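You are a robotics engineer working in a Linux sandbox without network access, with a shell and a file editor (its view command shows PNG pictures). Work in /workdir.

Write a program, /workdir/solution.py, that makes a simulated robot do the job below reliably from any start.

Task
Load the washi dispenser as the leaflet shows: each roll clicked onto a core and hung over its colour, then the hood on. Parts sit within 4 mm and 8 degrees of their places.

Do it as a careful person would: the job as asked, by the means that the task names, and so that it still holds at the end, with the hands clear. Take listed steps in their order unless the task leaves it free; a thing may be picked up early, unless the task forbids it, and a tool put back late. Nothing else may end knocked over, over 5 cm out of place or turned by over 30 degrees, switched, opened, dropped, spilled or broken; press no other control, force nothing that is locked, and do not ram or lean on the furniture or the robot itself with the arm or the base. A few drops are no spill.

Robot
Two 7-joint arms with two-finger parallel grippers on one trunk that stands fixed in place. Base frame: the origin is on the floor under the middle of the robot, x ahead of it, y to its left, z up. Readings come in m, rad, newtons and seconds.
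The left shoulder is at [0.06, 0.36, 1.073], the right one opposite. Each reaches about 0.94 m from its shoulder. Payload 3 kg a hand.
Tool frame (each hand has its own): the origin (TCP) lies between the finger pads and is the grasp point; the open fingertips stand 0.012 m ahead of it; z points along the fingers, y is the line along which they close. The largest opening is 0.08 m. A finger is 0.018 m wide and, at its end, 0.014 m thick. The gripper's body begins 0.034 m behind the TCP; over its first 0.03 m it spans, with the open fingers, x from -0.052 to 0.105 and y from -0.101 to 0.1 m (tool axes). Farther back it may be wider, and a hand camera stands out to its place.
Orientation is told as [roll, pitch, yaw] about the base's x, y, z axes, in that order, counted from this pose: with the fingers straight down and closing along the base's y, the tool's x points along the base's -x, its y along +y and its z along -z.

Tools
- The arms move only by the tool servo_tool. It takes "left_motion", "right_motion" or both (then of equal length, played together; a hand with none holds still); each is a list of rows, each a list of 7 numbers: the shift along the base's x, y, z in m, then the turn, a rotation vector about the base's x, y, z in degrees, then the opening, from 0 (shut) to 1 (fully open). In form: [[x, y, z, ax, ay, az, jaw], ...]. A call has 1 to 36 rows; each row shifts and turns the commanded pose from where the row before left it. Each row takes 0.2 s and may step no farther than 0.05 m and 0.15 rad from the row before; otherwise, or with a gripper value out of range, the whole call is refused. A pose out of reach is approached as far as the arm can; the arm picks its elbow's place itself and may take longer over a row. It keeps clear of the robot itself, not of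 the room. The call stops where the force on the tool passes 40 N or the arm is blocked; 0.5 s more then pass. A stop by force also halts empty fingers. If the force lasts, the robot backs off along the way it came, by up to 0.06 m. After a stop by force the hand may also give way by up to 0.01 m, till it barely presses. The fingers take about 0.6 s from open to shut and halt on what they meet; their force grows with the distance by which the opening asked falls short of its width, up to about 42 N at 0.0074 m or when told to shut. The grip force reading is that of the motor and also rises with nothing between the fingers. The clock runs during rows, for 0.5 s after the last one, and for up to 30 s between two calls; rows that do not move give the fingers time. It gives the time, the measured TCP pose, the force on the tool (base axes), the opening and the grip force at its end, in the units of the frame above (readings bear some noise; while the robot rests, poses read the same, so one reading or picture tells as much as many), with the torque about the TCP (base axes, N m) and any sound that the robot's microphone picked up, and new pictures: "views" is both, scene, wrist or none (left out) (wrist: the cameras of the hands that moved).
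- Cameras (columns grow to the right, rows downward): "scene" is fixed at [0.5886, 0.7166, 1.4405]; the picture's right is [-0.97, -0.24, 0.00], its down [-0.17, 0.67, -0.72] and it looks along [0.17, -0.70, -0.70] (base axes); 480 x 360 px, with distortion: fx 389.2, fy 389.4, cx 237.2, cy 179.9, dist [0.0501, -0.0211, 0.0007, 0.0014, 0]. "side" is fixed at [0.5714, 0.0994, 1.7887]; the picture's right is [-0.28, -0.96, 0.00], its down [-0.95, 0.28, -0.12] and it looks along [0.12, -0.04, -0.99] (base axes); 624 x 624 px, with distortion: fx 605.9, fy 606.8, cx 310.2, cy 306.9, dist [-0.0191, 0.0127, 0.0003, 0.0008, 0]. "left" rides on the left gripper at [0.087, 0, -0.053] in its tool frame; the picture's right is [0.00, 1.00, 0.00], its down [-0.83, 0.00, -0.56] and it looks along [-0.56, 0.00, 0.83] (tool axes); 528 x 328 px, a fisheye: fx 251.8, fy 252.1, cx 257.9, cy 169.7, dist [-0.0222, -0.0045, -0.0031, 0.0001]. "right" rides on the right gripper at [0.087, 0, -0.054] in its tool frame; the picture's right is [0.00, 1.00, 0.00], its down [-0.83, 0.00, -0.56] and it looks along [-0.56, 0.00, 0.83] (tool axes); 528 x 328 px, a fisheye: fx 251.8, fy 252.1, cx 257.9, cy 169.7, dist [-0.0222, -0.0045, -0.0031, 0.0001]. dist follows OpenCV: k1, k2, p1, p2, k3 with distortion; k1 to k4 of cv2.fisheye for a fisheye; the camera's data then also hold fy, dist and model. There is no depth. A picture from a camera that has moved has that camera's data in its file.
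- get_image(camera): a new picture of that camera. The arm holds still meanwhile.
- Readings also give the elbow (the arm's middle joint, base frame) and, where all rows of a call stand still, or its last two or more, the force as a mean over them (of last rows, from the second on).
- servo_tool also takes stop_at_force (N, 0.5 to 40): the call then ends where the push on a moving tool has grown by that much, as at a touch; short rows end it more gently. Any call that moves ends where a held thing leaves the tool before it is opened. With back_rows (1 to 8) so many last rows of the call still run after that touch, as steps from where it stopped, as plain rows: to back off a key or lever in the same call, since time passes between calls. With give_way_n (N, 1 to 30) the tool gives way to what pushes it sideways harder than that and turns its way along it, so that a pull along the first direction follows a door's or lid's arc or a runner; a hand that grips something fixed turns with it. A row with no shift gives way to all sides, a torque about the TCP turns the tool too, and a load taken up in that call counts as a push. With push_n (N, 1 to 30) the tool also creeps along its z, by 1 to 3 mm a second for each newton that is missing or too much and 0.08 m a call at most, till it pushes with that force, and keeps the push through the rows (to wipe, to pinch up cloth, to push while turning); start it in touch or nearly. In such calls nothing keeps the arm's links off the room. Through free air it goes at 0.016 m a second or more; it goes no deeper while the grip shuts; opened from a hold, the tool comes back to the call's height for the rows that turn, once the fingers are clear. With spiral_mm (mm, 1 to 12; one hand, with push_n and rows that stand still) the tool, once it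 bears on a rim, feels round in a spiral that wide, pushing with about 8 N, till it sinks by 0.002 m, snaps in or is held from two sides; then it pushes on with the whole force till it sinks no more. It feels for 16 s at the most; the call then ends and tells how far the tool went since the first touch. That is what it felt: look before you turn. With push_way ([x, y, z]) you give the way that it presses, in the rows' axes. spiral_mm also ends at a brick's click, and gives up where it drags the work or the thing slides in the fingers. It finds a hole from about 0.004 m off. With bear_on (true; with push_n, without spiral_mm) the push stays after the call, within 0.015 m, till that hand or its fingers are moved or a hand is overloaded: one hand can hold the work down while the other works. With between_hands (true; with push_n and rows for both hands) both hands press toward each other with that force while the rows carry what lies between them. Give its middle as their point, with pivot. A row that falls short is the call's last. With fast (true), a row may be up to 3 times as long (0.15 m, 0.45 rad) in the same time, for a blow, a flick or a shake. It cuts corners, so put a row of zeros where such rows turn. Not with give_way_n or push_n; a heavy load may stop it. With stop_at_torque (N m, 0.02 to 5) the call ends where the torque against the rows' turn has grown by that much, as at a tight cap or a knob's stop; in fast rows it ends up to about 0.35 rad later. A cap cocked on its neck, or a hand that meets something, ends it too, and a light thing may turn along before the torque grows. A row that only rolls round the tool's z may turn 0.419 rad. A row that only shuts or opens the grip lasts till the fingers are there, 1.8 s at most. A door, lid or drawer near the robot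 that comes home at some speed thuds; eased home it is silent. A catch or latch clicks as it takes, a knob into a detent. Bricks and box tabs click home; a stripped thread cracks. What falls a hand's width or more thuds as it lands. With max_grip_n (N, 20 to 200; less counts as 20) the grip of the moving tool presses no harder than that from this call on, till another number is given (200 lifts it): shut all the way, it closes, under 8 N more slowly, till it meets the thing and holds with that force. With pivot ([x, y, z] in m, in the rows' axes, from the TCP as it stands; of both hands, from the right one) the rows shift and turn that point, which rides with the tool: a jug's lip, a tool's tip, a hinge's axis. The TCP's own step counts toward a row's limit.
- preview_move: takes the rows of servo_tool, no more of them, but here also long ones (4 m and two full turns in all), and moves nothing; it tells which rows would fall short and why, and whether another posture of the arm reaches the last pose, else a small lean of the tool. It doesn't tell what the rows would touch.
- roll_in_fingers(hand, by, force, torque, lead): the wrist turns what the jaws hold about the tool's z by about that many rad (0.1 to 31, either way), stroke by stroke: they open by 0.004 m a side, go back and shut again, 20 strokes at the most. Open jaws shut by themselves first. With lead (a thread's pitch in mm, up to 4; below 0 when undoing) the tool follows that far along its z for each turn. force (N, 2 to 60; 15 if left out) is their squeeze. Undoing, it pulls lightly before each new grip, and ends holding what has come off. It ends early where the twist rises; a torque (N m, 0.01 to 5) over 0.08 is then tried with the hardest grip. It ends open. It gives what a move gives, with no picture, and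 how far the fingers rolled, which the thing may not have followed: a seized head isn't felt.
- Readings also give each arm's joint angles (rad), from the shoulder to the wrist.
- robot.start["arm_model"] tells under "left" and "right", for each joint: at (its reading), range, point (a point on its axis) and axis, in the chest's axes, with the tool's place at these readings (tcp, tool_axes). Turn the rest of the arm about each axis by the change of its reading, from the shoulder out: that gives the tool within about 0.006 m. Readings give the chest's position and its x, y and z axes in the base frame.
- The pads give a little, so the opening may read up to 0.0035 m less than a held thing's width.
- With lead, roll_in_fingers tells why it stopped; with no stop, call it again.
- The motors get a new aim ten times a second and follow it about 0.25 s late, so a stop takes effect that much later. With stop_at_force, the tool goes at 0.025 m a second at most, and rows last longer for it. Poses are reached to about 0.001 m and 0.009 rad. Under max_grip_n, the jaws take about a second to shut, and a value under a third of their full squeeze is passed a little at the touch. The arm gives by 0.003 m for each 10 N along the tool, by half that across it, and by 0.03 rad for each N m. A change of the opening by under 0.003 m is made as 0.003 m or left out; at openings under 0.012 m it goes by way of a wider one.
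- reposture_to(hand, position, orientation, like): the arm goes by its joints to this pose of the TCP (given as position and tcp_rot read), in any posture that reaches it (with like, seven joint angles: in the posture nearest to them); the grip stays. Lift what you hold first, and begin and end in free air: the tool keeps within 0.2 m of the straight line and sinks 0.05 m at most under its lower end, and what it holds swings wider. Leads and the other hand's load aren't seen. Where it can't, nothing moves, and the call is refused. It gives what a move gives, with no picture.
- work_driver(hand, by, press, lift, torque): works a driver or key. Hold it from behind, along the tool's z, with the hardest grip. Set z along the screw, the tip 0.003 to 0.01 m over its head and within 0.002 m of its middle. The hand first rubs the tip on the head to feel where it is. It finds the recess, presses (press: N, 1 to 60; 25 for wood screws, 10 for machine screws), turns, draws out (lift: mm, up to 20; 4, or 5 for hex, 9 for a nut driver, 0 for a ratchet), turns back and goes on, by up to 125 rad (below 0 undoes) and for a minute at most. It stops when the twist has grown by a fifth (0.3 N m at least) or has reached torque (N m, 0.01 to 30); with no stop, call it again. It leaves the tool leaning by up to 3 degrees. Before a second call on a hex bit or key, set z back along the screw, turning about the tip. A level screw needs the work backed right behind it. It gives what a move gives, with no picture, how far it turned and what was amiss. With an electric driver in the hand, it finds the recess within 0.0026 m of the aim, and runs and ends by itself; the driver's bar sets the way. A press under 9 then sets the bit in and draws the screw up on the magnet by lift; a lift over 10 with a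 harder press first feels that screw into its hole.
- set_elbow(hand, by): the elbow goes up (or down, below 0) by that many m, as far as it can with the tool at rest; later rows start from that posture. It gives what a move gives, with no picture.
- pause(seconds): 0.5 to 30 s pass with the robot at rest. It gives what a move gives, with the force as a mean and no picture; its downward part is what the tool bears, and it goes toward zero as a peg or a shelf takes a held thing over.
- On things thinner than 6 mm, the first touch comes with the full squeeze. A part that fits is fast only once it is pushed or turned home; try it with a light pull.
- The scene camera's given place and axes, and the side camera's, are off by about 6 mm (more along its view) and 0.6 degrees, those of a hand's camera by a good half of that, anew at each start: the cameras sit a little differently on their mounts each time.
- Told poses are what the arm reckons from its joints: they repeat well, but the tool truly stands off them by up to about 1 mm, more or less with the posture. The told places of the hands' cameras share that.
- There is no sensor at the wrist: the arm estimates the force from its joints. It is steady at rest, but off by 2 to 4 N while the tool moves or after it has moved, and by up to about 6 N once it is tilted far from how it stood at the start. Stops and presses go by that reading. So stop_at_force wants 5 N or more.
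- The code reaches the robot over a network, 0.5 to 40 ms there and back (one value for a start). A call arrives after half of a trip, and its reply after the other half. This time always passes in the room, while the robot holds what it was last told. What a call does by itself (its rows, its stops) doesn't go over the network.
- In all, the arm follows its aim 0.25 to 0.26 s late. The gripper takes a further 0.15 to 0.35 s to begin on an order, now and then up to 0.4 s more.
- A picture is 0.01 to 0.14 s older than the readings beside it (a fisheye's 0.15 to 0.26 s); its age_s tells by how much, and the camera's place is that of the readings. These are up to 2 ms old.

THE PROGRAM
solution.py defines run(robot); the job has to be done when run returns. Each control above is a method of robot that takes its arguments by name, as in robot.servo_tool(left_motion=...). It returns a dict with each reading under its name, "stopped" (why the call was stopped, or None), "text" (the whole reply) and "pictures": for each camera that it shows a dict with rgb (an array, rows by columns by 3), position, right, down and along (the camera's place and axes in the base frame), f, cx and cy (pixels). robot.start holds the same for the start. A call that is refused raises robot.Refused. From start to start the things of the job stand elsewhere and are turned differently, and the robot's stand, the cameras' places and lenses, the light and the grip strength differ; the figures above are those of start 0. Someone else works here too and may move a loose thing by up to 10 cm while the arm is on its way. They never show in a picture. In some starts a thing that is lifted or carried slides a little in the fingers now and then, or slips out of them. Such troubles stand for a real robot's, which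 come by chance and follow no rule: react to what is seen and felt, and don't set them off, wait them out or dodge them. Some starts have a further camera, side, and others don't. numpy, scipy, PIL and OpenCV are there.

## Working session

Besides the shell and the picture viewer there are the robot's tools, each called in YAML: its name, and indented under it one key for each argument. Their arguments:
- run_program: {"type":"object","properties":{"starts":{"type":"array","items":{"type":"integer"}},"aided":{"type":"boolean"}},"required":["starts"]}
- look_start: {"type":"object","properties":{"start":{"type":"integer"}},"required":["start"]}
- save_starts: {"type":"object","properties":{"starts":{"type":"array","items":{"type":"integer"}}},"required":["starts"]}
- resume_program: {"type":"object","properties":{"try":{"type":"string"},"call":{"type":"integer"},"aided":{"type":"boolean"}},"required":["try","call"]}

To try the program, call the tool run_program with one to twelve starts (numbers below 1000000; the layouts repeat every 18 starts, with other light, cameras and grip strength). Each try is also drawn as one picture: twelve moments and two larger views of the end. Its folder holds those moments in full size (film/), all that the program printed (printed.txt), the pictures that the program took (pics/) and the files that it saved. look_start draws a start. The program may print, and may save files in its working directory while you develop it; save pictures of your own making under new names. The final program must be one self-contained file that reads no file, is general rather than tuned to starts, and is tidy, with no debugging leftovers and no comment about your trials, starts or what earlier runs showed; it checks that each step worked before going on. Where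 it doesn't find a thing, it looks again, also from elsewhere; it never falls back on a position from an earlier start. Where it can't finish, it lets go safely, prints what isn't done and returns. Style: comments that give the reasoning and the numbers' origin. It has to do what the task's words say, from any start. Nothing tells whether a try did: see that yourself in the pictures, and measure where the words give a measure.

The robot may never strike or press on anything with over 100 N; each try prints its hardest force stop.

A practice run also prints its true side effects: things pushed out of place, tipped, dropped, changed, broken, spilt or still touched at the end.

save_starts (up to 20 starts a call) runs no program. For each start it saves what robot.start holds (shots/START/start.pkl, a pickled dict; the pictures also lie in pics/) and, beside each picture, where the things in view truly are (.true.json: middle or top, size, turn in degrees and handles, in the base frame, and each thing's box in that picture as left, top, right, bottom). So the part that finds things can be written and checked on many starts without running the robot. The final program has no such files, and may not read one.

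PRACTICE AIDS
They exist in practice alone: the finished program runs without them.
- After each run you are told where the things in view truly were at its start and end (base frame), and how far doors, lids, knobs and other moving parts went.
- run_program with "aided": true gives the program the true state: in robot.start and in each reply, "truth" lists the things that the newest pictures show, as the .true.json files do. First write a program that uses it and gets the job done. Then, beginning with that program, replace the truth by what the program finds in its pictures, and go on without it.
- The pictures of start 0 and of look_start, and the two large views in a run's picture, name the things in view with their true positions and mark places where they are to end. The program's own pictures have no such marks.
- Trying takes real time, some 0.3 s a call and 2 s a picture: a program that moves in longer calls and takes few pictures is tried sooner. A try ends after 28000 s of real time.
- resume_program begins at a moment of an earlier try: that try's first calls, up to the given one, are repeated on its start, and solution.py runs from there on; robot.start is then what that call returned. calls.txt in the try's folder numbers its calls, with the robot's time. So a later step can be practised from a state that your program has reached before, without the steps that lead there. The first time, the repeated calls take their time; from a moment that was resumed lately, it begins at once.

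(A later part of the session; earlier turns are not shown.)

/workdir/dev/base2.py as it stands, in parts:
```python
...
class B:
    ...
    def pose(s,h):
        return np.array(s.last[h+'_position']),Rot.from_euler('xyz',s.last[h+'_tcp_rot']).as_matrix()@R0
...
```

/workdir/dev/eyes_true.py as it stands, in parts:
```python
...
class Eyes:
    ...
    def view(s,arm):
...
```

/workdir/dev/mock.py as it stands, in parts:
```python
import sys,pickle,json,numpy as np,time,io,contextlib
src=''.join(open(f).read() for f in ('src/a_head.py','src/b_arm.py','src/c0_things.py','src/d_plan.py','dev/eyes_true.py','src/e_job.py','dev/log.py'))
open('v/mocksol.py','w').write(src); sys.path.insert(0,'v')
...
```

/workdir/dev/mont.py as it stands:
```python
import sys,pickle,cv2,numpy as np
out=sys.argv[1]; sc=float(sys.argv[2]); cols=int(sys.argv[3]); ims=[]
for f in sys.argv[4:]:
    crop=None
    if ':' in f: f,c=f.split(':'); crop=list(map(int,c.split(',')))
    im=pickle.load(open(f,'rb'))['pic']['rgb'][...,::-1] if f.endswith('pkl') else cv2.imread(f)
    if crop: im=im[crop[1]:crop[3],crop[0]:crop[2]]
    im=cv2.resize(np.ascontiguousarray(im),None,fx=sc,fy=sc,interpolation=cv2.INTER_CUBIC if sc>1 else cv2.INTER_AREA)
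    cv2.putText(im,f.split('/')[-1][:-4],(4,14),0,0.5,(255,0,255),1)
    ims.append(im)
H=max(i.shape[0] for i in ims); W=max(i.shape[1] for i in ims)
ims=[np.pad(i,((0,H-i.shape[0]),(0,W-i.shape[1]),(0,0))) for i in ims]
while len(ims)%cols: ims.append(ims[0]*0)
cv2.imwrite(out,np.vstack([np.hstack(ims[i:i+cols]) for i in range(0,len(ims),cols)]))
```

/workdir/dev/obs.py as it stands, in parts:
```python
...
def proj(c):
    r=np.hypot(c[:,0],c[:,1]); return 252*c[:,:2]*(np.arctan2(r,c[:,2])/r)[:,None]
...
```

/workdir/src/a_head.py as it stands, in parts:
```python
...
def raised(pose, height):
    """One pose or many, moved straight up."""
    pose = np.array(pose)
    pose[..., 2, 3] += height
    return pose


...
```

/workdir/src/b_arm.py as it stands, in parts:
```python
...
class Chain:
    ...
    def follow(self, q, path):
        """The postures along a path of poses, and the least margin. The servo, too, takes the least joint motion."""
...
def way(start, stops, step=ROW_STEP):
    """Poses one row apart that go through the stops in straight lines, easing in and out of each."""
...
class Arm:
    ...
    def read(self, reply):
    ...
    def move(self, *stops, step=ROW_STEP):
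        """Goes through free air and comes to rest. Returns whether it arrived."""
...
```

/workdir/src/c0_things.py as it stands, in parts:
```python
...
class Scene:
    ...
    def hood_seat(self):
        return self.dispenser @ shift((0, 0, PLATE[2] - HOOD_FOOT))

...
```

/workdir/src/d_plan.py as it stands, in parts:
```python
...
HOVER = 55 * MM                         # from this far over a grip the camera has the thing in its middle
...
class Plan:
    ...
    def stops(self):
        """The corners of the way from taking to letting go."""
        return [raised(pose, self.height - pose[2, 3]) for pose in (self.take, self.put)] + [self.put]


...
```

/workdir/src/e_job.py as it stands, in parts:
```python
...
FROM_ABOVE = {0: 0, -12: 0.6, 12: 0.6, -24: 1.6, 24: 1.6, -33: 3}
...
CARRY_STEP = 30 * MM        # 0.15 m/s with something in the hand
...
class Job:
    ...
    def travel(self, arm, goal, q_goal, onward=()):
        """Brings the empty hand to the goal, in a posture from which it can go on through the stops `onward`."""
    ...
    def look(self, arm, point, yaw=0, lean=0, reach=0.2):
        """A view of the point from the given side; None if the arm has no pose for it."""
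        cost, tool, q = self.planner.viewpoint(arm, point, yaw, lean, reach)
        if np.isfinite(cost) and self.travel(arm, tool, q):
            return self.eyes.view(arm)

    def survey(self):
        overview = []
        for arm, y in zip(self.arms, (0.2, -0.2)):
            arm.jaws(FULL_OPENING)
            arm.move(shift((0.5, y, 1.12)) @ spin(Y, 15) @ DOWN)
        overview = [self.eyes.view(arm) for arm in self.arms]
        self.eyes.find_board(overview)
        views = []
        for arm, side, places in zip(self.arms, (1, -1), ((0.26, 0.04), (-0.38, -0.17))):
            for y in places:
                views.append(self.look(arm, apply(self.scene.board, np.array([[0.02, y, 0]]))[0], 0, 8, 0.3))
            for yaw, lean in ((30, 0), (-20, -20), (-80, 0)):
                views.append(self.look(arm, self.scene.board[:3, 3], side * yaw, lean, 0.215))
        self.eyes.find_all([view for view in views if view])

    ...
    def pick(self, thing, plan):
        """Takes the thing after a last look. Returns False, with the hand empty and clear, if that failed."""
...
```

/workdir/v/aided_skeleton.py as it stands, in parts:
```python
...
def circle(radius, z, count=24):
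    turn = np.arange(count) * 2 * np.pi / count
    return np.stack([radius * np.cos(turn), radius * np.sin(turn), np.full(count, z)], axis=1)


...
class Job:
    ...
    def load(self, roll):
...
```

```bash
cd /workdir && python3 - <<'E'
s=open('src/e_job.py').read()
s=s.replace("np.array([[0.02, y, 0]]))[0], 0, 8, 0.3))","np.array([[0.045, y, 0]]))[0], 0, 15, 0.3))")
s=s.replace("for yaw, lean in ((30, 0), (-20, -20), (-80, 0)):","for yaw, lean in ((30, 35), (-10, -22), (-70, -10), (-90, 30)):").replace("side * yaw, lean, 0.215","side * yaw, lean, 0.22")
open('src/e_job.py','w').write(s)
E
cat > dev/collect.py <<'E'
def _do(self):
    self.survey()
    hood=self.scene.hood
    plan = self.planner.plan(hood, FROM_ABOVE, [(0, self.scene.hood_seat())])
    arm=plan.arm
    for yaw,lean in ((-35,0),(35,0),(0,30)):
        self.look(arm, hood.pose[:3, 3] - 0.04 * Z, yaw, lean, 0.22)
    hover = raised(plan.take, HOVER); arm.opening=hood.opening
    self.travel(arm, hover, arm.chain.follow(plan.q, way(plan.take, [hover]))[0][-1]); self.eyes.view(arm)
    if self.pick(hood,plan):
        arm.move(*plan.stops()[:2], raised(plan.put, hood.hover), step=CARRY_STEP); self.eyes.view(arm)
Job.do=_do
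import builtins
def print(*a): builtins.print(*a,file=open('log.txt','a'))
E
cat src/a_head.py src/b_arm.py src/c0_things.py src/d_plan.py dev/eyes_true.py src/e_job.py dev/log.py dev/collect.py > solution.py; time python3 dev/mock.py 5 0 13 2>&1 | tail
```

```text
== start 5 21s calls 255 rows 1377 views 65 repostures 24
== start 0 23s calls 269 rows 1514 views 71 repostures 19
== start 13 17s calls 243 rows 1458 views 65 repostures 17
!!! margin right -1.0 [-0.88 -0.3   1.24  2.63  1.46  1.    0.83]
real	1m1.158s
user	1m0.708s
sys	0m0.314s
```

run_program:
  starts: [24,25,26,27,28,29,30,31,32,33,34,35]
  aided: true

```text
start 24: the program ran to its end; ended at 85 s after 51 calls; force stops 0; side effects: washi hood is still touched; picture: runs/009_start24/film.png
truly, at the start (base frame, m): tape core middle [0.59, 0.14, 0.79], turned 90.0 degrees; tape core middle [0.59, 0.218, 0.79], turned 90.0 degrees; tape core middle [0.59, 0.296, 0.79], turned 90.0 degrees; tape core middle [0.68, 0.14, 0.79], turned 90.0 degrees; tape core middle [0.68, 0.218, 0.79], turned 90.0 degrees; tape core middle [0.68, 0.296, 0.79], turned 90.0 degrees; dust hood middle [0.756, 0.265, 0.788], turned 89.0 degrees; red washi roll middle [0.523, -0.197, 0.756], turned 17.0 degrees; orange washi roll middle [0.729, -0.13, 0.756], turned -27.0 degrees; yellow washi roll middle [0.816, -0.429, 0.747], turned -89.0 degrees; green washi roll middle [0.68, -0.346, 0.756], turned 90.0 degrees; blue washi roll middle [0.772, -0.344, 0.756], turned 173.0 degrees; purple washi roll middle [0.791, -0.208, 0.756], turned 124.0 degrees; washi dispenser middle [0.64, -0.025, 0.772], turned -90.0 degrees; loading board middle [0.64, -0.025, 0.76], turned -90.0 degrees
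truly, at the end (base frame, m): tape core middle [0.59, 0.14, 0.79], turned 90.0 degrees; tape core middle [0.59, 0.218, 0.79], turned 90.0 degrees; tape core middle [0.59, 0.296, 0.79], turned 90.0 degrees; tape core middle [0.68, 0.14, 0.79], turned 90.0 degrees; tape core middle [0.68, 0.218, 0.79], turned 90.0 degrees; tape core middle [0.68, 0.296, 0.79], turned 90.0 degrees; dust hood middle [0.64, -0.025, 0.861], turned 90.0 degrees; red washi roll middle [0.523, -0.197, 0.756], turned 17.0 degrees; orange washi roll middle [0.729, -0.13, 0.756], turned -27.0 degrees; yellow washi roll middle [0.816, -0.429, 0.747], turned -89.0 degrees; green washi roll middle [0.68, -0.346, 0.756], turned 90.0 degrees; blue washi roll middle [0.772, -0.344, 0.756], turned 173.0 degrees; purple washi roll middle [0.791, -0.208, 0.756], turned 124.0 degrees; washi dispenser middle [0.64, -0.025, 0.772], turned -90.0 degrees; loading board middle [0.64, -0.025, 0.76], turned -90.0 degrees; dispenser leaflet middle [1.008, -0.009, 0.873], turned -74.0 degrees

start 25: the program ran to its end; ended at 86 s after 53 calls; force stops 0; side effects: washi hood is still touched; picture: runs/009_start25/film.png
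truly, at the start (base frame, m): tape core middle [0.64, 0.14, 0.79], turned 90.0 degrees; tape core middle [0.64, 0.218, 0.79], turned 90.0 degrees; tape core middle [0.64, 0.296, 0.79], turned 90.0 degrees; tape core middle [0.73, 0.14, 0.79], turned 90.0 degrees; tape core middle [0.73, 0.218, 0.79], turned 90.0 degrees; tape core middle [0.73, 0.296, 0.79], turned 90.0 degrees; dust hood middle [0.841, 0.103, 0.788], turned 104.0 degrees; red washi roll middle [0.876, -0.136, 0.747], turned 169.0 degrees; orange washi roll middle [0.814, -0.052, 0.756], turned 59.0 degrees; yellow washi roll middle [0.662, -0.279, 0.756], turned -48.0 degrees; green washi roll middle [0.73, -0.346, 0.756], turned 90.0 degrees; blue washi roll middle [0.56, -0.24, 0.756], turned -49.0 degrees; purple washi roll middle [0.601, 0.084, 0.756], turned -175.0 degrees; washi dispenser middle [0.69, -0.025, 0.772], turned -90.0 degrees; loading board middle [0.69, -0.025, 0.76], turned -90.0 degrees
truly, at the end (base frame, m): tape core middle [0.64, 0.14, 0.79], turned 90.0 degrees; tape core middle [0.64, 0.218, 0.79], turned 90.0 degrees; tape core middle [0.64, 0.296, 0.79], turned 90.0 degrees; tape core middle [0.73, 0.14, 0.79], turned 90.0 degrees; tape core middle [0.73, 0.218, 0.79], turned 90.0 degrees; tape core middle [0.73, 0.296, 0.79], turned 90.0 degrees; dust hood middle [0.689, -0.025, 0.861], turned 90.0 degrees; red washi roll middle [0.876, -0.136, 0.747], turned 169.0 degrees; orange washi roll middle [0.814, -0.052, 0.756], turned 59.0 degrees; yellow washi roll middle [0.662, -0.279, 0.756], turned -48.0 degrees; green washi roll middle [0.73, -0.346, 0.756], turned 90.0 degrees; blue washi roll middle [0.56, -0.24, 0.756], turned -49.0 degrees; purple washi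 roll middle [0.601, 0.084, 0.756], turned -175.0 degrees; washi dispenser middle [0.69, -0.025, 0.772], turned -90.0 degrees; loading board middle [0.69, -0.025, 0.76], turned -90.0 degrees; dispenser leaflet middle [1.073, 0.009, 0.873], turned -77.0 degrees

start 26: the program ran to its end; ended at 79 s after 49 calls; force stops 0; side effects: washi hood is still touched; picture: runs/009_start26/film.png
truly, at the start (base frame, m): tape core middle [0.54, 0.14, 0.79], turned 90.0 degrees; tape core middle [0.54, 0.218, 0.79], turned 90.0 degrees; tape core middle [0.54, 0.296, 0.79], turned 90.0 degrees; tape core middle [0.63, 0.14, 0.79], turned 90.0 degrees; tape core middle [0.63, 0.218, 0.79], turned 90.0 degrees; tape core middle [0.63, 0.296, 0.79], turned 90.0 degrees; dust hood middle [0.742, -0.34, 0.785], turned 77.0 degrees; red washi roll middle [0.444, -0.36, 0.756], turned -149.0 degrees; orange washi roll middle [0.498, -0.027, 0.756], turned -34.0 degrees; yellow washi roll middle [0.757, -0.073, 0.753], turned 64.0 degrees; green washi roll middle [0.63, -0.346, 0.756], turned 90.0 degrees; blue washi roll middle [0.717, -0.187, 0.756], turned 11.0 degrees; purple washi roll middle [0.67, 0.062, 0.756], turned -178.0 degrees; washi dispenser middle [0.59, -0.025, 0.772], turned -90.0 degrees; loading board middle [0.59, -0.025, 0.76], turned -90.0 degrees
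truly, at the end (base frame, m): tape core middle [0.54, 0.14, 0.79], turned 90.0 degrees; tape core middle [0.54, 0.218, 0.79], turned 90.0 degrees; tape core middle [0.54, 0.296, 0.79], turned 90.0 degrees; tape core middle [0.63, 0.14, 0.79], turned 90.0 degrees; tape core middle [0.63, 0.218, 0.79], turned 90.0 degrees; tape core middle [0.63, 0.296, 0.79], turned 90.0 degrees; dust hood middle [0.59, -0.025, 0.861], turned 90.0 degrees; red washi roll middle [0.444, -0.36, 0.756], turned -149.0 degrees; orange washi roll middle [0.498, -0.027, 0.756], turned -34.0 degrees; yellow washi roll middle [0.757, -0.073, 0.753], turned 64.0 degrees; green washi roll middle [0.63, -0.346, 0.756], turned 90.0 degrees; blue washi roll middle [0.717, -0.187, 0.756], turned 11.0 degrees; purple washi roll middle [0.67, 0.062, 0.756], turned -178.0 degrees; washi dispenser middle [0.59, -0.025, 0.772], turned -90.0 degrees; loading board middle [0.59, -0.025, 0.76], turned -90.0 degrees; dispenser leaflet middle [0.913, -0.059, 0.873], turned -88.0 degrees

start 27: the program ran to its end; ended at 86 s after 51 calls; force stops 0; side effects: washi hood is still touched; picture: runs/009_start27/film.png
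truly, at the start (base frame, m): tape core middle [0.59, 0.14, 0.79], turned 90.0 degrees; tape core middle [0.59, 0.218, 0.79], turned 90.0 degrees; tape core middle [0.59, 0.296, 0.79], turned 90.0 degrees; tape core middle [0.68, 0.14, 0.79], turned 90.0 degrees; tape core middle [0.68, 0.218, 0.79], turned 90.0 degrees; tape core middle [0.68, 0.296, 0.79], turned 90.0 degrees; dust hood middle [0.778, 0.17, 0.788], turned -96.0 degrees; red washi roll middle [0.523, -0.091, 0.756], turned -132.0 degrees; orange washi roll middle [0.781, -0.027, 0.756], turned -7.0 degrees; yellow washi roll middle [0.638, -0.275, 0.756], turned 24.0 degrees; green washi roll middle [0.68, -0.346, 0.756], turned 90.0 degrees; blue washi roll middle [0.492, -0.193, 0.756], turned -178.0 degrees; purple washi roll middle [0.762, -0.092, 0.756], turned 82.0 degrees; washi dispenser middle [0.64, -0.025, 0.772], turned -90.0 degrees; loading board middle [0.64, -0.025, 0.76], turned -90.0 degrees
truly, at the end (base frame, m): tape core middle [0.59, 0.14, 0.79], turned 90.0 degrees; tape core middle [0.59, 0.218, 0.79], turned 90.0 degrees; tape core middle [0.59, 0.296, 0.79], turned 90.0 degrees; tape core middle [0.68, 0.14, 0.79], turned 90.0 degrees; tape core middle [0.68, 0.218, 0.79], turned 90.0 degrees; tape core middle [0.68, 0.296, 0.79], turned 90.0 degrees; dust hood middle [0.64, -0.025, 0.861], turned -90.0 degrees; red washi roll middle [0.523, -0.091, 0.756], turned -132.0 degrees; orange washi roll middle [0.781, -0.027, 0.756], turned -7.0 degrees; yellow washi roll middle [0.638, -0.275, 0.756], turned 24.0 degrees; green washi roll middle [0.68, -0.346, 0.756], turned 90.0 degrees; blue washi roll middle [0.492, -0.193, 0.756], turned -178.0 degrees; purple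 washi roll middle [0.762, -0.092, 0.756], turned 82.0 degrees; washi dispenser middle [0.64, -0.025, 0.772], turned -90.0 degrees; loading board middle [0.64, -0.025, 0.76], turned -90.0 degrees; dispenser leaflet middle [1.003, 0.011, 0.873], turned -99.0 degrees

start 28: the program ran to its end; ended at 84 s after 51 calls; force stops 0; side effects: washi hood is still touched; picture: runs/009_start28/film.png
truly, at the start (base frame, m): tape core middle [0.59, 0.24, 0.79], turned 90.0 degrees; tape core middle [0.59, 0.318, 0.79], turned 90.0 degrees; tape core middle [0.59, 0.396, 0.79], turned 90.0 degrees; tape core middle [0.68, 0.24, 0.79], turned 90.0 degrees; tape core middle [0.68, 0.318, 0.79], turned 90.0 degrees; tape core middle [0.68, 0.396, 0.79], turned 90.0 degrees; dust hood middle [0.491, 0.003, 0.788], turned -75.0 degrees; red washi roll middle [0.792, 0.154, 0.756], turned 180.0 degrees; orange washi roll middle [0.741, -0.113, 0.756], turned -170.0 degrees; yellow washi roll middle [0.665, -0.165, 0.756], turned 139.0 degrees; green washi roll middle [0.68, -0.246, 0.756], turned 90.0 degrees; blue washi roll middle [0.554, -0.172, 0.756], turned 116.0 degrees; purple washi roll middle [0.827, -0.017, 0.747], turned 86.0 degrees; washi dispenser middle [0.64, 0.075, 0.772], turned -90.0 degrees; loading board middle [0.64, 0.075, 0.76], turned -90.0 degrees
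truly, at the end (base frame, m): tape core middle [0.59, 0.24, 0.79], turned 90.0 degrees; tape core middle [0.59, 0.318, 0.79], turned 90.0 degrees; tape core middle [0.59, 0.396, 0.79], turned 90.0 degrees; tape core middle [0.68, 0.24, 0.79], turned 90.0 degrees; tape core middle [0.68, 0.318, 0.79], turned 90.0 degrees; tape core middle [0.68, 0.396, 0.79], turned 90.0 degrees; dust hood middle [0.64, 0.075, 0.861], turned -90.0 degrees; red washi roll middle [0.792, 0.154, 0.756], turned 180.0 degrees; orange washi roll middle [0.741, -0.113, 0.756], turned -170.0 degrees; yellow washi roll middle [0.665, -0.165, 0.756], turned 139.0 degrees; green washi roll middle [0.68, -0.246, 0.756], turned 90.0 degrees; blue washi roll middle [0.554, -0.172, 0.756], turned 116.0 degrees; purple washi roll middle [0.827, -0.017, 0.747], turned 86.0 degrees; washi dispenser middle [0.64, 0.075, 0.772], turned -90.0 degrees; loading board middle [0.64, 0.075, 0.76], turned -90.0 degrees; dispenser leaflet middle [1.015, 0.054, 0.873], turned -75.0 degrees

start 29: the program ran to its end; ended at 84 s after 51 calls; force stops 0; side effects: washi hood is still touched; picture: runs/009_start29/film.png
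truly, at the start (base frame, m): tape core middle [0.59, 0.24, 0.79], turned 90.0 degrees; tape core middle [0.59, 0.318, 0.79], turned 90.0 degrees; tape core middle [0.59, 0.396, 0.79], turned 90.0 degrees; tape core middle [0.68, 0.24, 0.79], turned 90.0 degrees; tape core middle [0.68, 0.318, 0.79], turned 90.0 degrees; tape core middle [0.68, 0.396, 0.79], turned 90.0 degrees; dust hood middle [0.775, 0.171, 0.788], turned 76.0 degrees; red washi roll middle [0.511, 0.095, 0.756], turned 119.0 degrees; orange washi roll middle [0.762, -0.092, 0.756], turned 99.0 degrees; yellow washi roll middle [0.542, -0.219, 0.756], turned 80.0 degrees; green washi roll middle [0.68, -0.246, 0.756], turned 90.0 degrees; blue washi roll middle [0.553, 0.022, 0.756], turned 23.0 degrees; purple washi roll middle [0.497, -0.089, 0.756], turned 45.0 degrees; washi dispenser middle [0.64, 0.075, 0.772], turned -90.0 degrees; loading board middle [0.64, 0.075, 0.76], turned -90.0 degrees
truly, at the end (base frame, m): tape core middle [0.59, 0.24, 0.79], turned 90.0 degrees; tape core middle [0.59, 0.318, 0.79], turned 90.0 degrees; tape core middle [0.59, 0.396, 0.79], turned 90.0 degrees; tape core middle [0.68, 0.24, 0.79], turned 90.0 degrees; tape core middle [0.68, 0.318, 0.79], turned 90.0 degrees; tape core middle [0.68, 0.396, 0.79], turned 90.0 degrees; dust hood middle [0.638, 0.075, 0.861], turned 90.0 degrees; red washi roll middle [0.511, 0.095, 0.756], turned 119.0 degrees; orange washi roll middle [0.762, -0.092, 0.756], turned 99.0 degrees; yellow washi roll middle [0.542, -0.219, 0.756], turned 80.0 degrees; green washi roll middle [0.68, -0.246, 0.756], turned 90.0 degrees; blue washi roll middle [0.553, 0.022, 0.756], turned 23.0 degrees; purple washi roll middle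 [0.497, -0.089, 0.756], turned 45.0 degrees; washi dispenser middle [0.64, 0.075, 0.772], turned -90.0 degrees; loading board middle [0.64, 0.075, 0.76], turned -90.0 degrees; dispenser leaflet middle [1.038, 0.051, 0.873], turned -95.0 degrees

start 30: the program ran to its end; ended at 83 s after 51 calls; force stops 0; side effects: washi hood is still touched; picture: runs/009_start30/film.png
truly, at the start (base frame, m): tape core middle [0.54, 0.19, 0.79], turned 90.0 degrees; tape core middle [0.54, 0.268, 0.79], turned 90.0 degrees; tape core middle [0.54, 0.346, 0.79], turned 90.0 degrees; tape core middle [0.63, 0.19, 0.79], turned 90.0 degrees; tape core middle [0.63, 0.268, 0.79], turned 90.0 degrees; tape core middle [0.63, 0.346, 0.79], turned 90.0 degrees; dust hood middle [0.7, 0.025, 0.788], turned -90.0 degrees; red washi roll middle [0.467, -0.034, 0.756], turned 53.0 degrees; orange washi roll middle [0.538, -0.431, 0.747], turned 141.0 degrees; yellow washi roll middle [0.717, -0.151, 0.756], turned -110.0 degrees; green washi roll middle [0.63, -0.296, 0.756], turned 90.0 degrees; blue washi roll middle [0.462, -0.159, 0.756], turned 152.0 degrees; purple washi roll middle [0.493, -0.245, 0.756], turned -100.0 degrees; washi dispenser middle [0.59, 0.025, 0.772], turned -90.0 degrees; loading board middle [0.59, 0.025, 0.76], turned -90.0 degrees
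truly, at the end (base frame, m): tape core middle [0.54, 0.19, 0.79], turned 90.0 degrees; tape core middle [0.54, 0.268, 0.79], turned 90.0 degrees; tape core middle [0.54, 0.346, 0.79], turned 90.0 degrees; tape core middle [0.63, 0.19, 0.79], turned 90.0 degrees; tape core middle [0.63, 0.268, 0.79], turned 90.0 degrees; tape core middle [0.63, 0.346, 0.79], turned 90.0 degrees; dust hood middle [0.59, 0.024, 0.86], turned -90.0 degrees; red washi roll middle [0.467, -0.034, 0.756], turned 53.0 degrees; orange washi roll middle [0.538, -0.431, 0.747], turned 141.0 degrees; yellow washi roll middle [0.717, -0.151, 0.756], turned -110.0 degrees; green washi roll middle [0.63, -0.296, 0.756], turned 90.0 degrees; blue washi roll middle [0.462, -0.159, 0.756], turned 152.0 degrees; purple washi roll middle [0.493, -0.245, 0.756], turned -100.0 degrees; washi dispenser middle [0.59, 0.025, 0.772], turned -90.0 degrees; loading board middle [0.59, 0.025, 0.76], turned -90.0 degrees; dispenser leaflet middle [0.949, 0.029, 0.873], turned -101.0 degrees

start 31: the program ran to its end; ended at 80 s after 49 calls; force stops 0; side effects: washi hood is still touched; picture: runs/009_start31/film.png
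truly, at the start (base frame, m): tape core middle [0.49, 0.14, 0.79], turned 90.0 degrees; tape core middle [0.49, 0.218, 0.79], turned 90.0 degrees; tape core middle [0.49, 0.296, 0.79], turned 90.0 degrees; tape core middle [0.58, 0.14, 0.79], turned 90.0 degrees; tape core middle [0.58, 0.218, 0.79], turned 90.0 degrees; tape core middle [0.58, 0.296, 0.79], turned 90.0 degrees; dust hood middle [0.734, -0.112, 0.784], turned 89.0 degrees; red washi roll middle [0.505, -0.299, 0.756], turned 141.0 degrees; orange washi roll middle [0.453, 0.058, 0.756], turned 56.0 degrees; yellow washi roll middle [0.399, -0.195, 0.756], turned -151.0 degrees; green washi roll middle [0.58, -0.346, 0.756], turned 90.0 degrees; blue washi roll middle [0.401, -0.379, 0.756], turned 123.0 degrees; purple washi roll middle [0.616, -0.444, 0.747], turned -38.0 degrees; washi dispenser middle [0.54, -0.025, 0.772], turned -90.0 degrees; loading board middle [0.54, -0.025, 0.76], turned -90.0 degrees; dispenser leaflet middle [0.929, 0.001, 0.873], turned -82.0 degrees
truly, at the end (base frame, m): tape core middle [0.49, 0.14, 0.79], turned 90.0 degrees; tape core middle [0.49, 0.218, 0.79], turned 90.0 degrees; tape core middle [0.49, 0.296, 0.79], turned 90.0 degrees; tape core middle [0.58, 0.14, 0.79], turned 90.0 degrees; tape core middle [0.58, 0.218, 0.79], turned 90.0 degrees; tape core middle [0.58, 0.296, 0.79], turned 90.0 degrees; dust hood middle [0.541, -0.025, 0.861], turned 89.0 degrees; red washi roll middle [0.505, -0.299, 0.756], turned 141.0 degrees; orange washi roll middle [0.453, 0.058, 0.756], turned 56.0 degrees; yellow washi roll middle [0.399, -0.195, 0.756], turned -151.0 degrees; green washi roll middle [0.58, -0.346, 0.756], turned 90.0 degrees; blue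 washi roll middle [0.401, -0.379, 0.756], turned 123.0 degrees; purple washi roll middle [0.616, -0.444, 0.747], turned -38.0 degrees; washi dispenser middle [0.54, -0.025, 0.772], turned -90.0 degrees; loading board middle [0.54, -0.025, 0.76], turned -90.0 degrees; dispenser leaflet middle [0.929, 0.001, 0.873], turned -82.0 degrees

start 32: the program crashed; ended at 5 s after 6 calls; force stops 0; side effects: none; picture: runs/009_start32/film.png
truly, at the start (base frame, m): tape core middle [0.69, 0.19, 0.79], turned 90.0 degrees; tape core middle [0.69, 0.268, 0.79], turned 90.0 degrees; tape core middle [0.69, 0.346, 0.79], turned 90.0 degrees; tape core middle [0.78, 0.19, 0.79], turned 90.0 degrees; tape core middle [0.78, 0.268, 0.79], turned 90.0 degrees; tape core middle [0.78, 0.346, 0.79], turned 90.0 degrees; dust hood middle [0.6, 0.019, 0.788], turned 99.0 degrees; red washi roll middle [0.811, -0.125, 0.756], turned 177.0 degrees; orange washi roll middle [0.72, -0.234, 0.756], turned -90.0 degrees; yellow washi roll middle [0.87, -0.257, 0.756], turned -128.0 degrees; green washi roll middle [0.78, -0.296, 0.756], turned 90.0 degrees; blue washi roll middle [0.627, -0.395, 0.747], turned -36.0 degrees; purple washi roll middle [0.649, -0.308, 0.756], turned 67.0 degrees
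truly, at the end (base frame, m): tape core middle [0.69, 0.19, 0.79], turned 90.0 degrees; tape core middle [0.69, 0.268, 0.79], turned 90.0 degrees; tape core middle [0.69, 0.346, 0.79], turned 90.0 degrees; tape core middle [0.78, 0.19, 0.79], turned 90.0 degrees; tape core middle [0.78, 0.268, 0.79], turned 90.0 degrees; tape core middle [0.78, 0.346, 0.79], turned 90.0 degrees; dust hood middle [0.6, 0.019, 0.788], turned 99.0 degrees; red washi roll middle [0.811, -0.125, 0.756], turned 177.0 degrees; orange washi roll middle [0.72, -0.234, 0.756], turned -90.0 degrees; yellow washi roll middle [0.87, -0.257, 0.756], turned -128.0 degrees; green washi roll middle [0.78, -0.296, 0.756], turned 90.0 degrees; blue washi roll middle [0.627, -0.395, 0.747], turned -36.0 degrees; purple washi roll middle [0.649, -0.308, 0.756], turned 67.0 degrees
Traceback (most recent call last):
  File "solution.py", line 906, in run
    job.do()
    ~~~~~~^^
  File "solution.py", line 935, in _do
    self.survey()
    ~~~~~~~~~~~^^
  File "solution.py", line 730, in survey
    self.eyes.find_board(overview)
    ~~~~~~~~~~~~~~~~~~~~^^^^^^^^^^
  File "solution.py", line 639, in find_board
    c=s.known['loading board']['centre']; s.scene.board=shift((c[0],c[1],0.749))
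      ~~~~~~~^^^^^^^^^^^^^^^^^
KeyError: 'loading board'

start 33: the program ran to its end; ended at 81 s after 49 calls; force stops 0; side effects: washi hood is still touched; picture: runs/009_start33/film.png
truly, at the start (base frame, m): tape core middle [0.59, 0.24, 0.79], turned 90.0 degrees; tape core middle [0.59, 0.318, 0.79], turned 90.0 degrees; tape core middle [0.59, 0.396, 0.79], turned 90.0 degrees; tape core middle [0.68, 0.24, 0.79], turned 90.0 degrees; tape core middle [0.68, 0.318, 0.79], turned 90.0 degrees; tape core middle [0.68, 0.396, 0.79], turned 90.0 degrees; dust hood middle [0.537, 0.088, 0.788], turned 99.0 degrees; red washi roll middle [0.788, -0.089, 0.756], turned 92.0 degrees; orange washi roll middle [0.841, -0.192, 0.747], turned 99.0 degrees; yellow washi roll middle [0.531, -0.251, 0.756], turned 46.0 degrees; green washi roll middle [0.68, -0.246, 0.756], turned 90.0 degrees; blue washi roll middle [0.67, -0.158, 0.756], turned -50.0 degrees; purple washi roll middle [0.611, -0.082, 0.756], turned -118.0 degrees; washi dispenser middle [0.64, 0.075, 0.772], turned -90.0 degrees; loading board middle [0.64, 0.075, 0.76], turned -90.0 degrees
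truly, at the end (base frame, m): tape core middle [0.59, 0.24, 0.79], turned 90.0 degrees; tape core middle [0.59, 0.318, 0.79], turned 90.0 degrees; tape core middle [0.59, 0.396, 0.79], turned 90.0 degrees; tape core middle [0.68, 0.24, 0.79], turned 90.0 degrees; tape core middle [0.68, 0.318, 0.79], turned 90.0 degrees; tape core middle [0.68, 0.396, 0.79], turned 90.0 degrees; dust hood middle [0.64, 0.075, 0.861], turned 90.0 degrees; red washi roll middle [0.788, -0.089, 0.756], turned 92.0 degrees; orange washi roll middle [0.841, -0.192, 0.747], turned 99.0 degrees; yellow washi roll middle [0.531, -0.251, 0.756], turned 46.0 degrees; green washi roll middle [0.68, -0.246, 0.756], turned 90.0 degrees; blue washi roll middle [0.67, -0.158, 0.756], turned -50.0 degrees; purple washi roll middle [0.611, -0.082, 0.756], turned -118.0 degrees; washi dispenser middle [0.64, 0.075, 0.772], turned -90.0 degrees; loading board middle [0.64, 0.075, 0.76], turned -90.0 degrees; dispenser leaflet middle [0.978, 0.076, 0.873], turned -85.0 degrees

start 34: the program ran to its end; ended at 85 s after 51 calls; force stops 0; side effects: washi hood is still touched; picture: runs/009_start34/film.png
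truly, at the start (base frame, m): tape core middle [0.59, 0.24, 0.79], turned 90.0 degrees; tape core middle [0.59, 0.318, 0.79], turned 90.0 degrees; tape core middle [0.59, 0.396, 0.79], turned 90.0 degrees; tape core middle [0.68, 0.24, 0.79], turned 90.0 degrees; tape core middle [0.68, 0.318, 0.79], turned 90.0 degrees; tape core middle [0.68, 0.396, 0.79], turned 90.0 degrees; dust hood middle [0.81, 0.16, 0.787], turned -112.0 degrees; red washi roll middle [0.803, -0.003, 0.754], turned 77.0 degrees; orange washi roll middle [0.549, 0.209, 0.756], turned -84.0 degrees; yellow washi roll middle [0.537, 0.061, 0.756], turned 174.0 degrees; green washi roll middle [0.68, -0.246, 0.756], turned 90.0 degrees; blue washi roll middle [0.509, -0.145, 0.756], turned 134.0 degrees; purple washi roll middle [0.496, -0.029, 0.756], turned 82.0 degrees; washi dispenser middle [0.64, 0.075, 0.772], turned -90.0 degrees; loading board middle [0.64, 0.075, 0.76], turned -90.0 degrees
truly, at the end (base frame, m): tape core middle [0.59, 0.24, 0.79], turned 90.0 degrees; tape core middle [0.59, 0.318, 0.79], turned 90.0 degrees; tape core middle [0.59, 0.396, 0.79], turned 90.0 degrees; tape core middle [0.68, 0.24, 0.79], turned 90.0 degrees; tape core middle [0.68, 0.318, 0.79], turned 90.0 degrees; tape core middle [0.68, 0.396, 0.79], turned 90.0 degrees; dust hood middle [0.64, 0.074, 0.86], turned -90.0 degrees; red washi roll middle [0.803, -0.003, 0.754], turned 77.0 degrees; orange washi roll middle [0.549, 0.209, 0.756], turned -84.0 degrees; yellow washi roll middle [0.537, 0.061, 0.756], turned 174.0 degrees; green washi roll middle [0.68, -0.246, 0.756], turned 90.0 degrees; blue washi roll middle [0.509, -0.145, 0.756], turned 134.0 degrees; purple washi roll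 middle [0.496, -0.029, 0.756], turned 82.0 degrees; washi dispenser middle [0.64, 0.075, 0.772], turned -90.0 degrees; loading board middle [0.64, 0.075, 0.76], turned -90.0 degrees; dispenser leaflet middle [1.008, 0.108, 0.873], turned -85.0 degrees

start 35: the program ran to its end; ended at 85 s after 53 calls; force stops 0; side effects: washi hood is still touched; picture: runs/009_start35/film.png
truly, at the start (base frame, m): tape core middle [0.64, 0.24, 0.79], turned 90.0 degrees; tape core middle [0.64, 0.318, 0.79], turned 90.0 degrees; tape core middle [0.64, 0.396, 0.79], turned 90.0 degrees; tape core middle [0.73, 0.24, 0.79], turned 90.0 degrees; tape core middle [0.73, 0.318, 0.79], turned 90.0 degrees; tape core middle [0.73, 0.396, 0.79], turned 90.0 degrees; dust hood middle [0.836, 0.072, 0.788], turned -111.0 degrees; red washi roll middle [0.596, 0.05, 0.756], turned -34.0 degrees; orange washi roll middle [0.571, 0.191, 0.756], turned 10.0 degrees; yellow washi roll middle [0.705, -0.351, 0.747], turned -23.0 degrees; green washi roll middle [0.73, -0.246, 0.756], turned 90.0 degrees; blue washi roll middle [0.837, -0.313, 0.747], turned -152.0 degrees; purple washi roll middle [0.804, -0.091, 0.756], turned -65.0 degrees; washi dispenser middle [0.69, 0.075, 0.772], turned -90.0 degrees; loading board middle [0.69, 0.075, 0.76], turned -90.0 degrees
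truly, at the end (base frame, m): tape core middle [0.64, 0.24, 0.79], turned 90.0 degrees; tape core middle [0.64, 0.318, 0.79], turned 90.0 degrees; tape core middle [0.64, 0.396, 0.79], turned 90.0 degrees; tape core middle [0.73, 0.24, 0.79], turned 90.0 degrees; tape core middle [0.73, 0.318, 0.79], turned 90.0 degrees; tape core middle [0.73, 0.396, 0.79], turned 90.0 degrees; dust hood middle [0.691, 0.075, 0.861], turned -90.0 degrees; red washi roll middle [0.596, 0.05, 0.756], turned -34.0 degrees; orange washi roll middle [0.571, 0.191, 0.756], turned 10.0 degrees; yellow washi roll middle [0.705, -0.351, 0.747], turned -23.0 degrees; green washi roll middle [0.73, -0.246, 0.756], turned 90.0 degrees; blue washi roll middle [0.837, -0.313, 0.747], turned -152.0 degrees; purple washi roll middle [0.804, -0.091, 0.756], turned -65.0 degrees; washi dispenser middle [0.69, 0.075, 0.772], turned -90.0 degrees; loading board middle [0.69, 0.075, 0.76], turned -90.0 degrees; dispenser leaflet middle [1.05, 0.07, 0.873], turned -97.0 degrees
```

```bash
cd /workdir && cat > dev/colstat.py <<'E'
import sys,glob,pickle,json,numpy as np,cv2
sys.path.insert(0,'dev'); from cam import *
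COL=("red","orange","yellow","green","blue","purple")
S={}
def ring(c,r,z,n=24): t=np.arange(n)*2*np.pi/n; return np.c_[c[0]+r*np.cos(t),c[1]+r*np.sin(t),np.full(n,c[2]+z)]
def px(d,P):
    uv=proj(d['pic'],P); ok=(np.hypot(uv[:,0]-258,uv[:,1]-170)<230)&(uv[:,1]>0)&(uv[:,1]<235)
    return d['img'][uv[ok,1].round().astype(int),uv[ok,0].round().astype(int)]
med={}
for run in sorted(glob.glob('runs/006_*')+glob.glob('runs/009_*')):
  fs=sorted(glob.glob(run+'/v*.pkl'))
  if len(fs)<10: continue
  D=[load(f) for f in fs[:19]]
  b=[t for d in D for t in d['truth'] if t['name']=='loading board'][0]['centre']
  for cam in('left','right'):
    wb=None; loc={}
    for d in D:
        if d['cam']!=cam or 'survey' not in d['tag']: continue
        d['img']=cv2.GaussianBlur(d['pic']['rgb'].astype(np.float32),(0,0),0.7)+1
        if wb is None:
            g=np.array([[b[0]+x,b[1]+y,0.749] for x in np.arange(-.14,.14,.01) for y in np.arange(-.34,.34,.01)])
            wb=np.median(px(d,g),0)
            continue
        d['img']=d['img']/wb*[105,119,112]
        def add(k,P):
            v=px(d,P)
            if len(v): S.setdefault(k,[]).append(v); loc.setdefault(k,[]).append(v)
        add('board',np.array([[b[0]+x,b[1]+y,0.749] for x in np.arange(-.14,-.1,.02) for y in np.arange(-.34,.34,.05)]))
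        add('table',np.array([[b[0]+x,b[1]+y,0.74] for x in (-.175,.175) for y in np.arange(-.34,.34,.02)]))
        add('plate',np.array([[b[0]+x,b[1]+y,0.761] for x in (-.032,.02) for y in np.arange(-.09,.09,.01)]))
        for i,c in enumerate(COL): add('p'+c,np.array([[b[0]-.0177+x,b[1]+(2.5-i)*.0312+y,0.761] for x in (-.003,0,.003) for y in (-.003,0,.003)]))
        for t in d['truth']:
            c=t['centre']; dist=np.linalg.norm(d['pic']['position']-c)
            if dist>0.33: continue
            if 'roll' in t['name'] and t['tilt']<3:
                # search the offset that gives the most uniform ring (uncalibrated camera)
                best=None
                for dx in np.arange(-.008,.0081,.001):
                  for dy in np.arange(-.008,.0081,.001):
                    v=px(d,ring(np.add(c,(dx,dy,0)),.0158,.0075)); w=px(d,ring(np.add(c,(dx,dy,0)),.0194,.0075))
                    if len(v)==24 and len(w)==24:
                        s=np.percentile(v.min(1),20)-np.percentile(w.min(1),80)
                        if best is None or s>best[0]: best=(s,dx,dy)
                if best and best[0]>10: add(t['name'].split()[0],ring(np.add(c,(*best[1:],0)),.0196,.0075))
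            if 'core' in t['name']: add('white',ring(c,.008,.008,6))
            if 'hood' in t['name'] and t['tilt']<2: add('gold',ring(c,.002,.036,4))
    for k,v in loc.items(): med.setdefault(k,[]).append(np.median(np.vstack(v),0))
pickle.dump((S,med),open('v/col.pkl','wb'))
E
python3 dev/colstat.py; python3 - <<'E'
import pickle,numpy as np,cv2
S,med=pickle.load(open('/workdir/v/col.pkl','rb'))
im=np.full((900,1400,3),255,np.uint8)
def ch(v): l=np.log(v); return np.c_[l[:,0]-l[:,1],l[:,2]-l[:,1]]
def xy(c): return (int(400+c[0]*700),int(300-c[1]*500))
for k,v in S.items():
    v=np.vstack(v); col=tuple(int(x) for x in np.clip(np.median(v,0)[::-1]*0.9,0,255))
    for c in ch(v[np.random.permutation(len(v))[:1200]]): cv2.circle(im,xy(c),1,col,-1)
for k,v in med.items():
    v=np.array(v); c=ch(v); print(k,len(v),np.median(v,0).round(0),'chroma',np.median(c,0).round(3),'sd over cameras',c.std(0).round(3),'min',c.min(0).round(2),'max',c.max(0).round(2))
    for p in c: cv2.circle(im,xy(p),3,(0,0,0) if k[0]!='p' or k in('purple','plate') else (255,0,0),1)
    cv2.putText(im,k,xy(np.median(c,0)),0,0.6,(0,0,0),2)
cv2.imwrite('/workdir/v/m.png',im)
E
```

```text
board 34 [ 95. 108. 103.] chroma [-0.14  -0.052] sd over cameras [0.014 0.013] min [-0.16 -0.08] max [-0.11 -0.03]
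table 34 [162. 137.  99.] chroma [ 0.167 -0.337] sd over cameras [0.027 0.042] min [ 0.11 -0.39] max [ 0.22 -0.21]
plate 34 [158. 134.  96.] chroma [ 0.159 -0.324] sd over cameras [0.023 0.04 ] min [ 0.11 -0.38] max [ 0.2  -0.24]
pred 34 [141.  74.  67.] chroma [ 0.652 -0.075] sd over cameras [0.09 0.04] min [ 0.4  -0.24] max [ 0.79 -0.04]
porange 34 [176. 112.  80.] chroma [ 0.448 -0.329] sd over cameras [0.042 0.023] min [ 0.34 -0.38] max [ 0.52 -0.28]
pyellow 34 [168. 139.  67.] chroma [ 0.196 -0.715] sd over cameras [0.021 0.054] min [ 0.12 -0.82] max [ 0.23 -0.63]
pgreen 34 [105. 123.  89.] chroma [-0.148 -0.325] sd over cameras [0.016 0.022] min [-0.18 -0.35] max [-0.11 -0.27]
pblue 34 [ 94. 125. 145.] chroma [-0.3    0.164] sd over cameras [0.029 0.035] min [-0.35  0.07] max [-0.23  0.22]
ppurple 34 [106.  84. 109.] chroma [0.25  0.262] sd over cameras [0.028 0.062] min [0.18 0.09] max [0.3  0.34]
white 34 [217. 220. 220.] chroma [-0.015 -0.009] sd over cameras [0.022 0.026] min [-0.08 -0.08] max [0.04 0.05]
purple 22 [132. 105. 139.] chroma [0.24  0.285] sd over cameras [0.021 0.031] min [0.21 0.21] max [0.29 0.34]
red 19 [155.  78.  71.] chroma [ 0.696 -0.086] sd over cameras [0.063 0.012] min [ 0.53 -0.11] max [ 0.78 -0.06]
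gold 12 [157. 130.  65.] chroma [ 0.178 -0.68 ] sd over cameras [0.061 0.164] min [ 0.04 -0.85] max [ 0.25 -0.25]
orange 26 [197. 131.  94.] chroma [ 0.404 -0.321] sd over cameras [0.046 0.029] min [ 0.3  -0.39] max [ 0.47 -0.28]
green 16 [124. 144. 110.] chroma [-0.158 -0.275] sd over cameras [0.007 0.019] min [-0.17 -0.31] max [-0.14 -0.25]
blue 15 [105. 140. 169.] chroma [-0.308  0.185] sd over cameras [0.02  0.013] min [-0.32  0.14] max [-0.25  0.2 ]
yellow 19 [193. 162.  79.] chroma [ 0.178 -0.666] sd over cameras [0.025 0.073] min [ 0.11 -0.85] max [ 0.21 -0.58]
```

View /workdir/v/m.png

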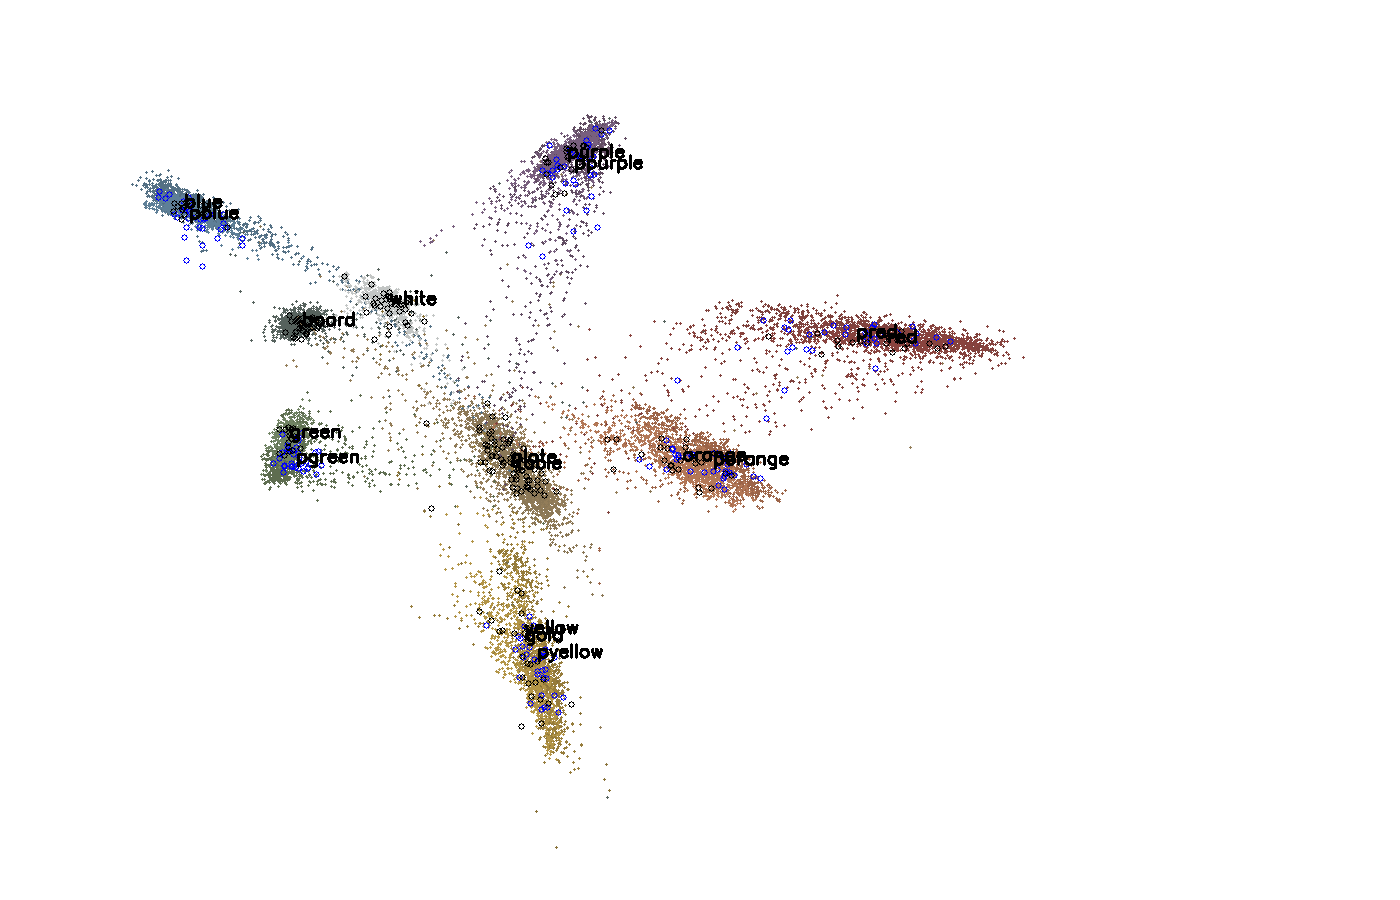

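```bash
cd /workdir && ls runs/004_start0 runs/005_start0 runs/005_start15 | tr '\n' ' '; python3 dev/mont.py v/m.png 3.2 3 runs/006_start2/v018.pkl:175,200,335,328 runs/006_start2/v016.pkl:175,200,335,328 runs/006_start2/v045.pkl:175,70,335,198 runs/006_start2/v014.pkl:175,120,335,310 runs/006_start2/v017.pkl:175,120,335,250 runs/006_start2/v060.pkl:175,200,335,328; python3 dev/mont.py v/m2.png 1.5 2 runs/009_start28/v01{5,6,7,8}.pkl runs/009_start28/v020.pkl runs/009_start30/v017.pkl
```

```text
runs/004_start0: Tr10.pkl Tr12.pkl Tr13.pkl Tr15.pkl Tr17.pkl Tr18.pkl Tr19.pkl Tr3.pkl Tr4.pkl Tr5.pkl Tr6.pkl calls.txt film film.png pics printed.txt r1.pkl r11.pkl r14.pkl r16.pkl r2.pkl r7.pkl r8.pkl r9.pkl solution.py  runs/005_start0: calls.txt film film.png h1.pkl h10.pkl h11.pkl h12.pkl h13.pkl h2.pkl h3.pkl h4.pkl h5.pkl h6.pkl h7.pkl h8.pkl h9.pkl pics printed.txt solution.py  runs/005_start15: calls.txt film film.png h1.pkl h10.pkl h11.pkl h12.pkl h13.pkl h2.pkl h2b.pkl h2c.pkl h3.pkl h4.pkl h5.pkl h6.pkl h7.pkl h8.pkl h9.pkl pics printed.txt solution.py 
```

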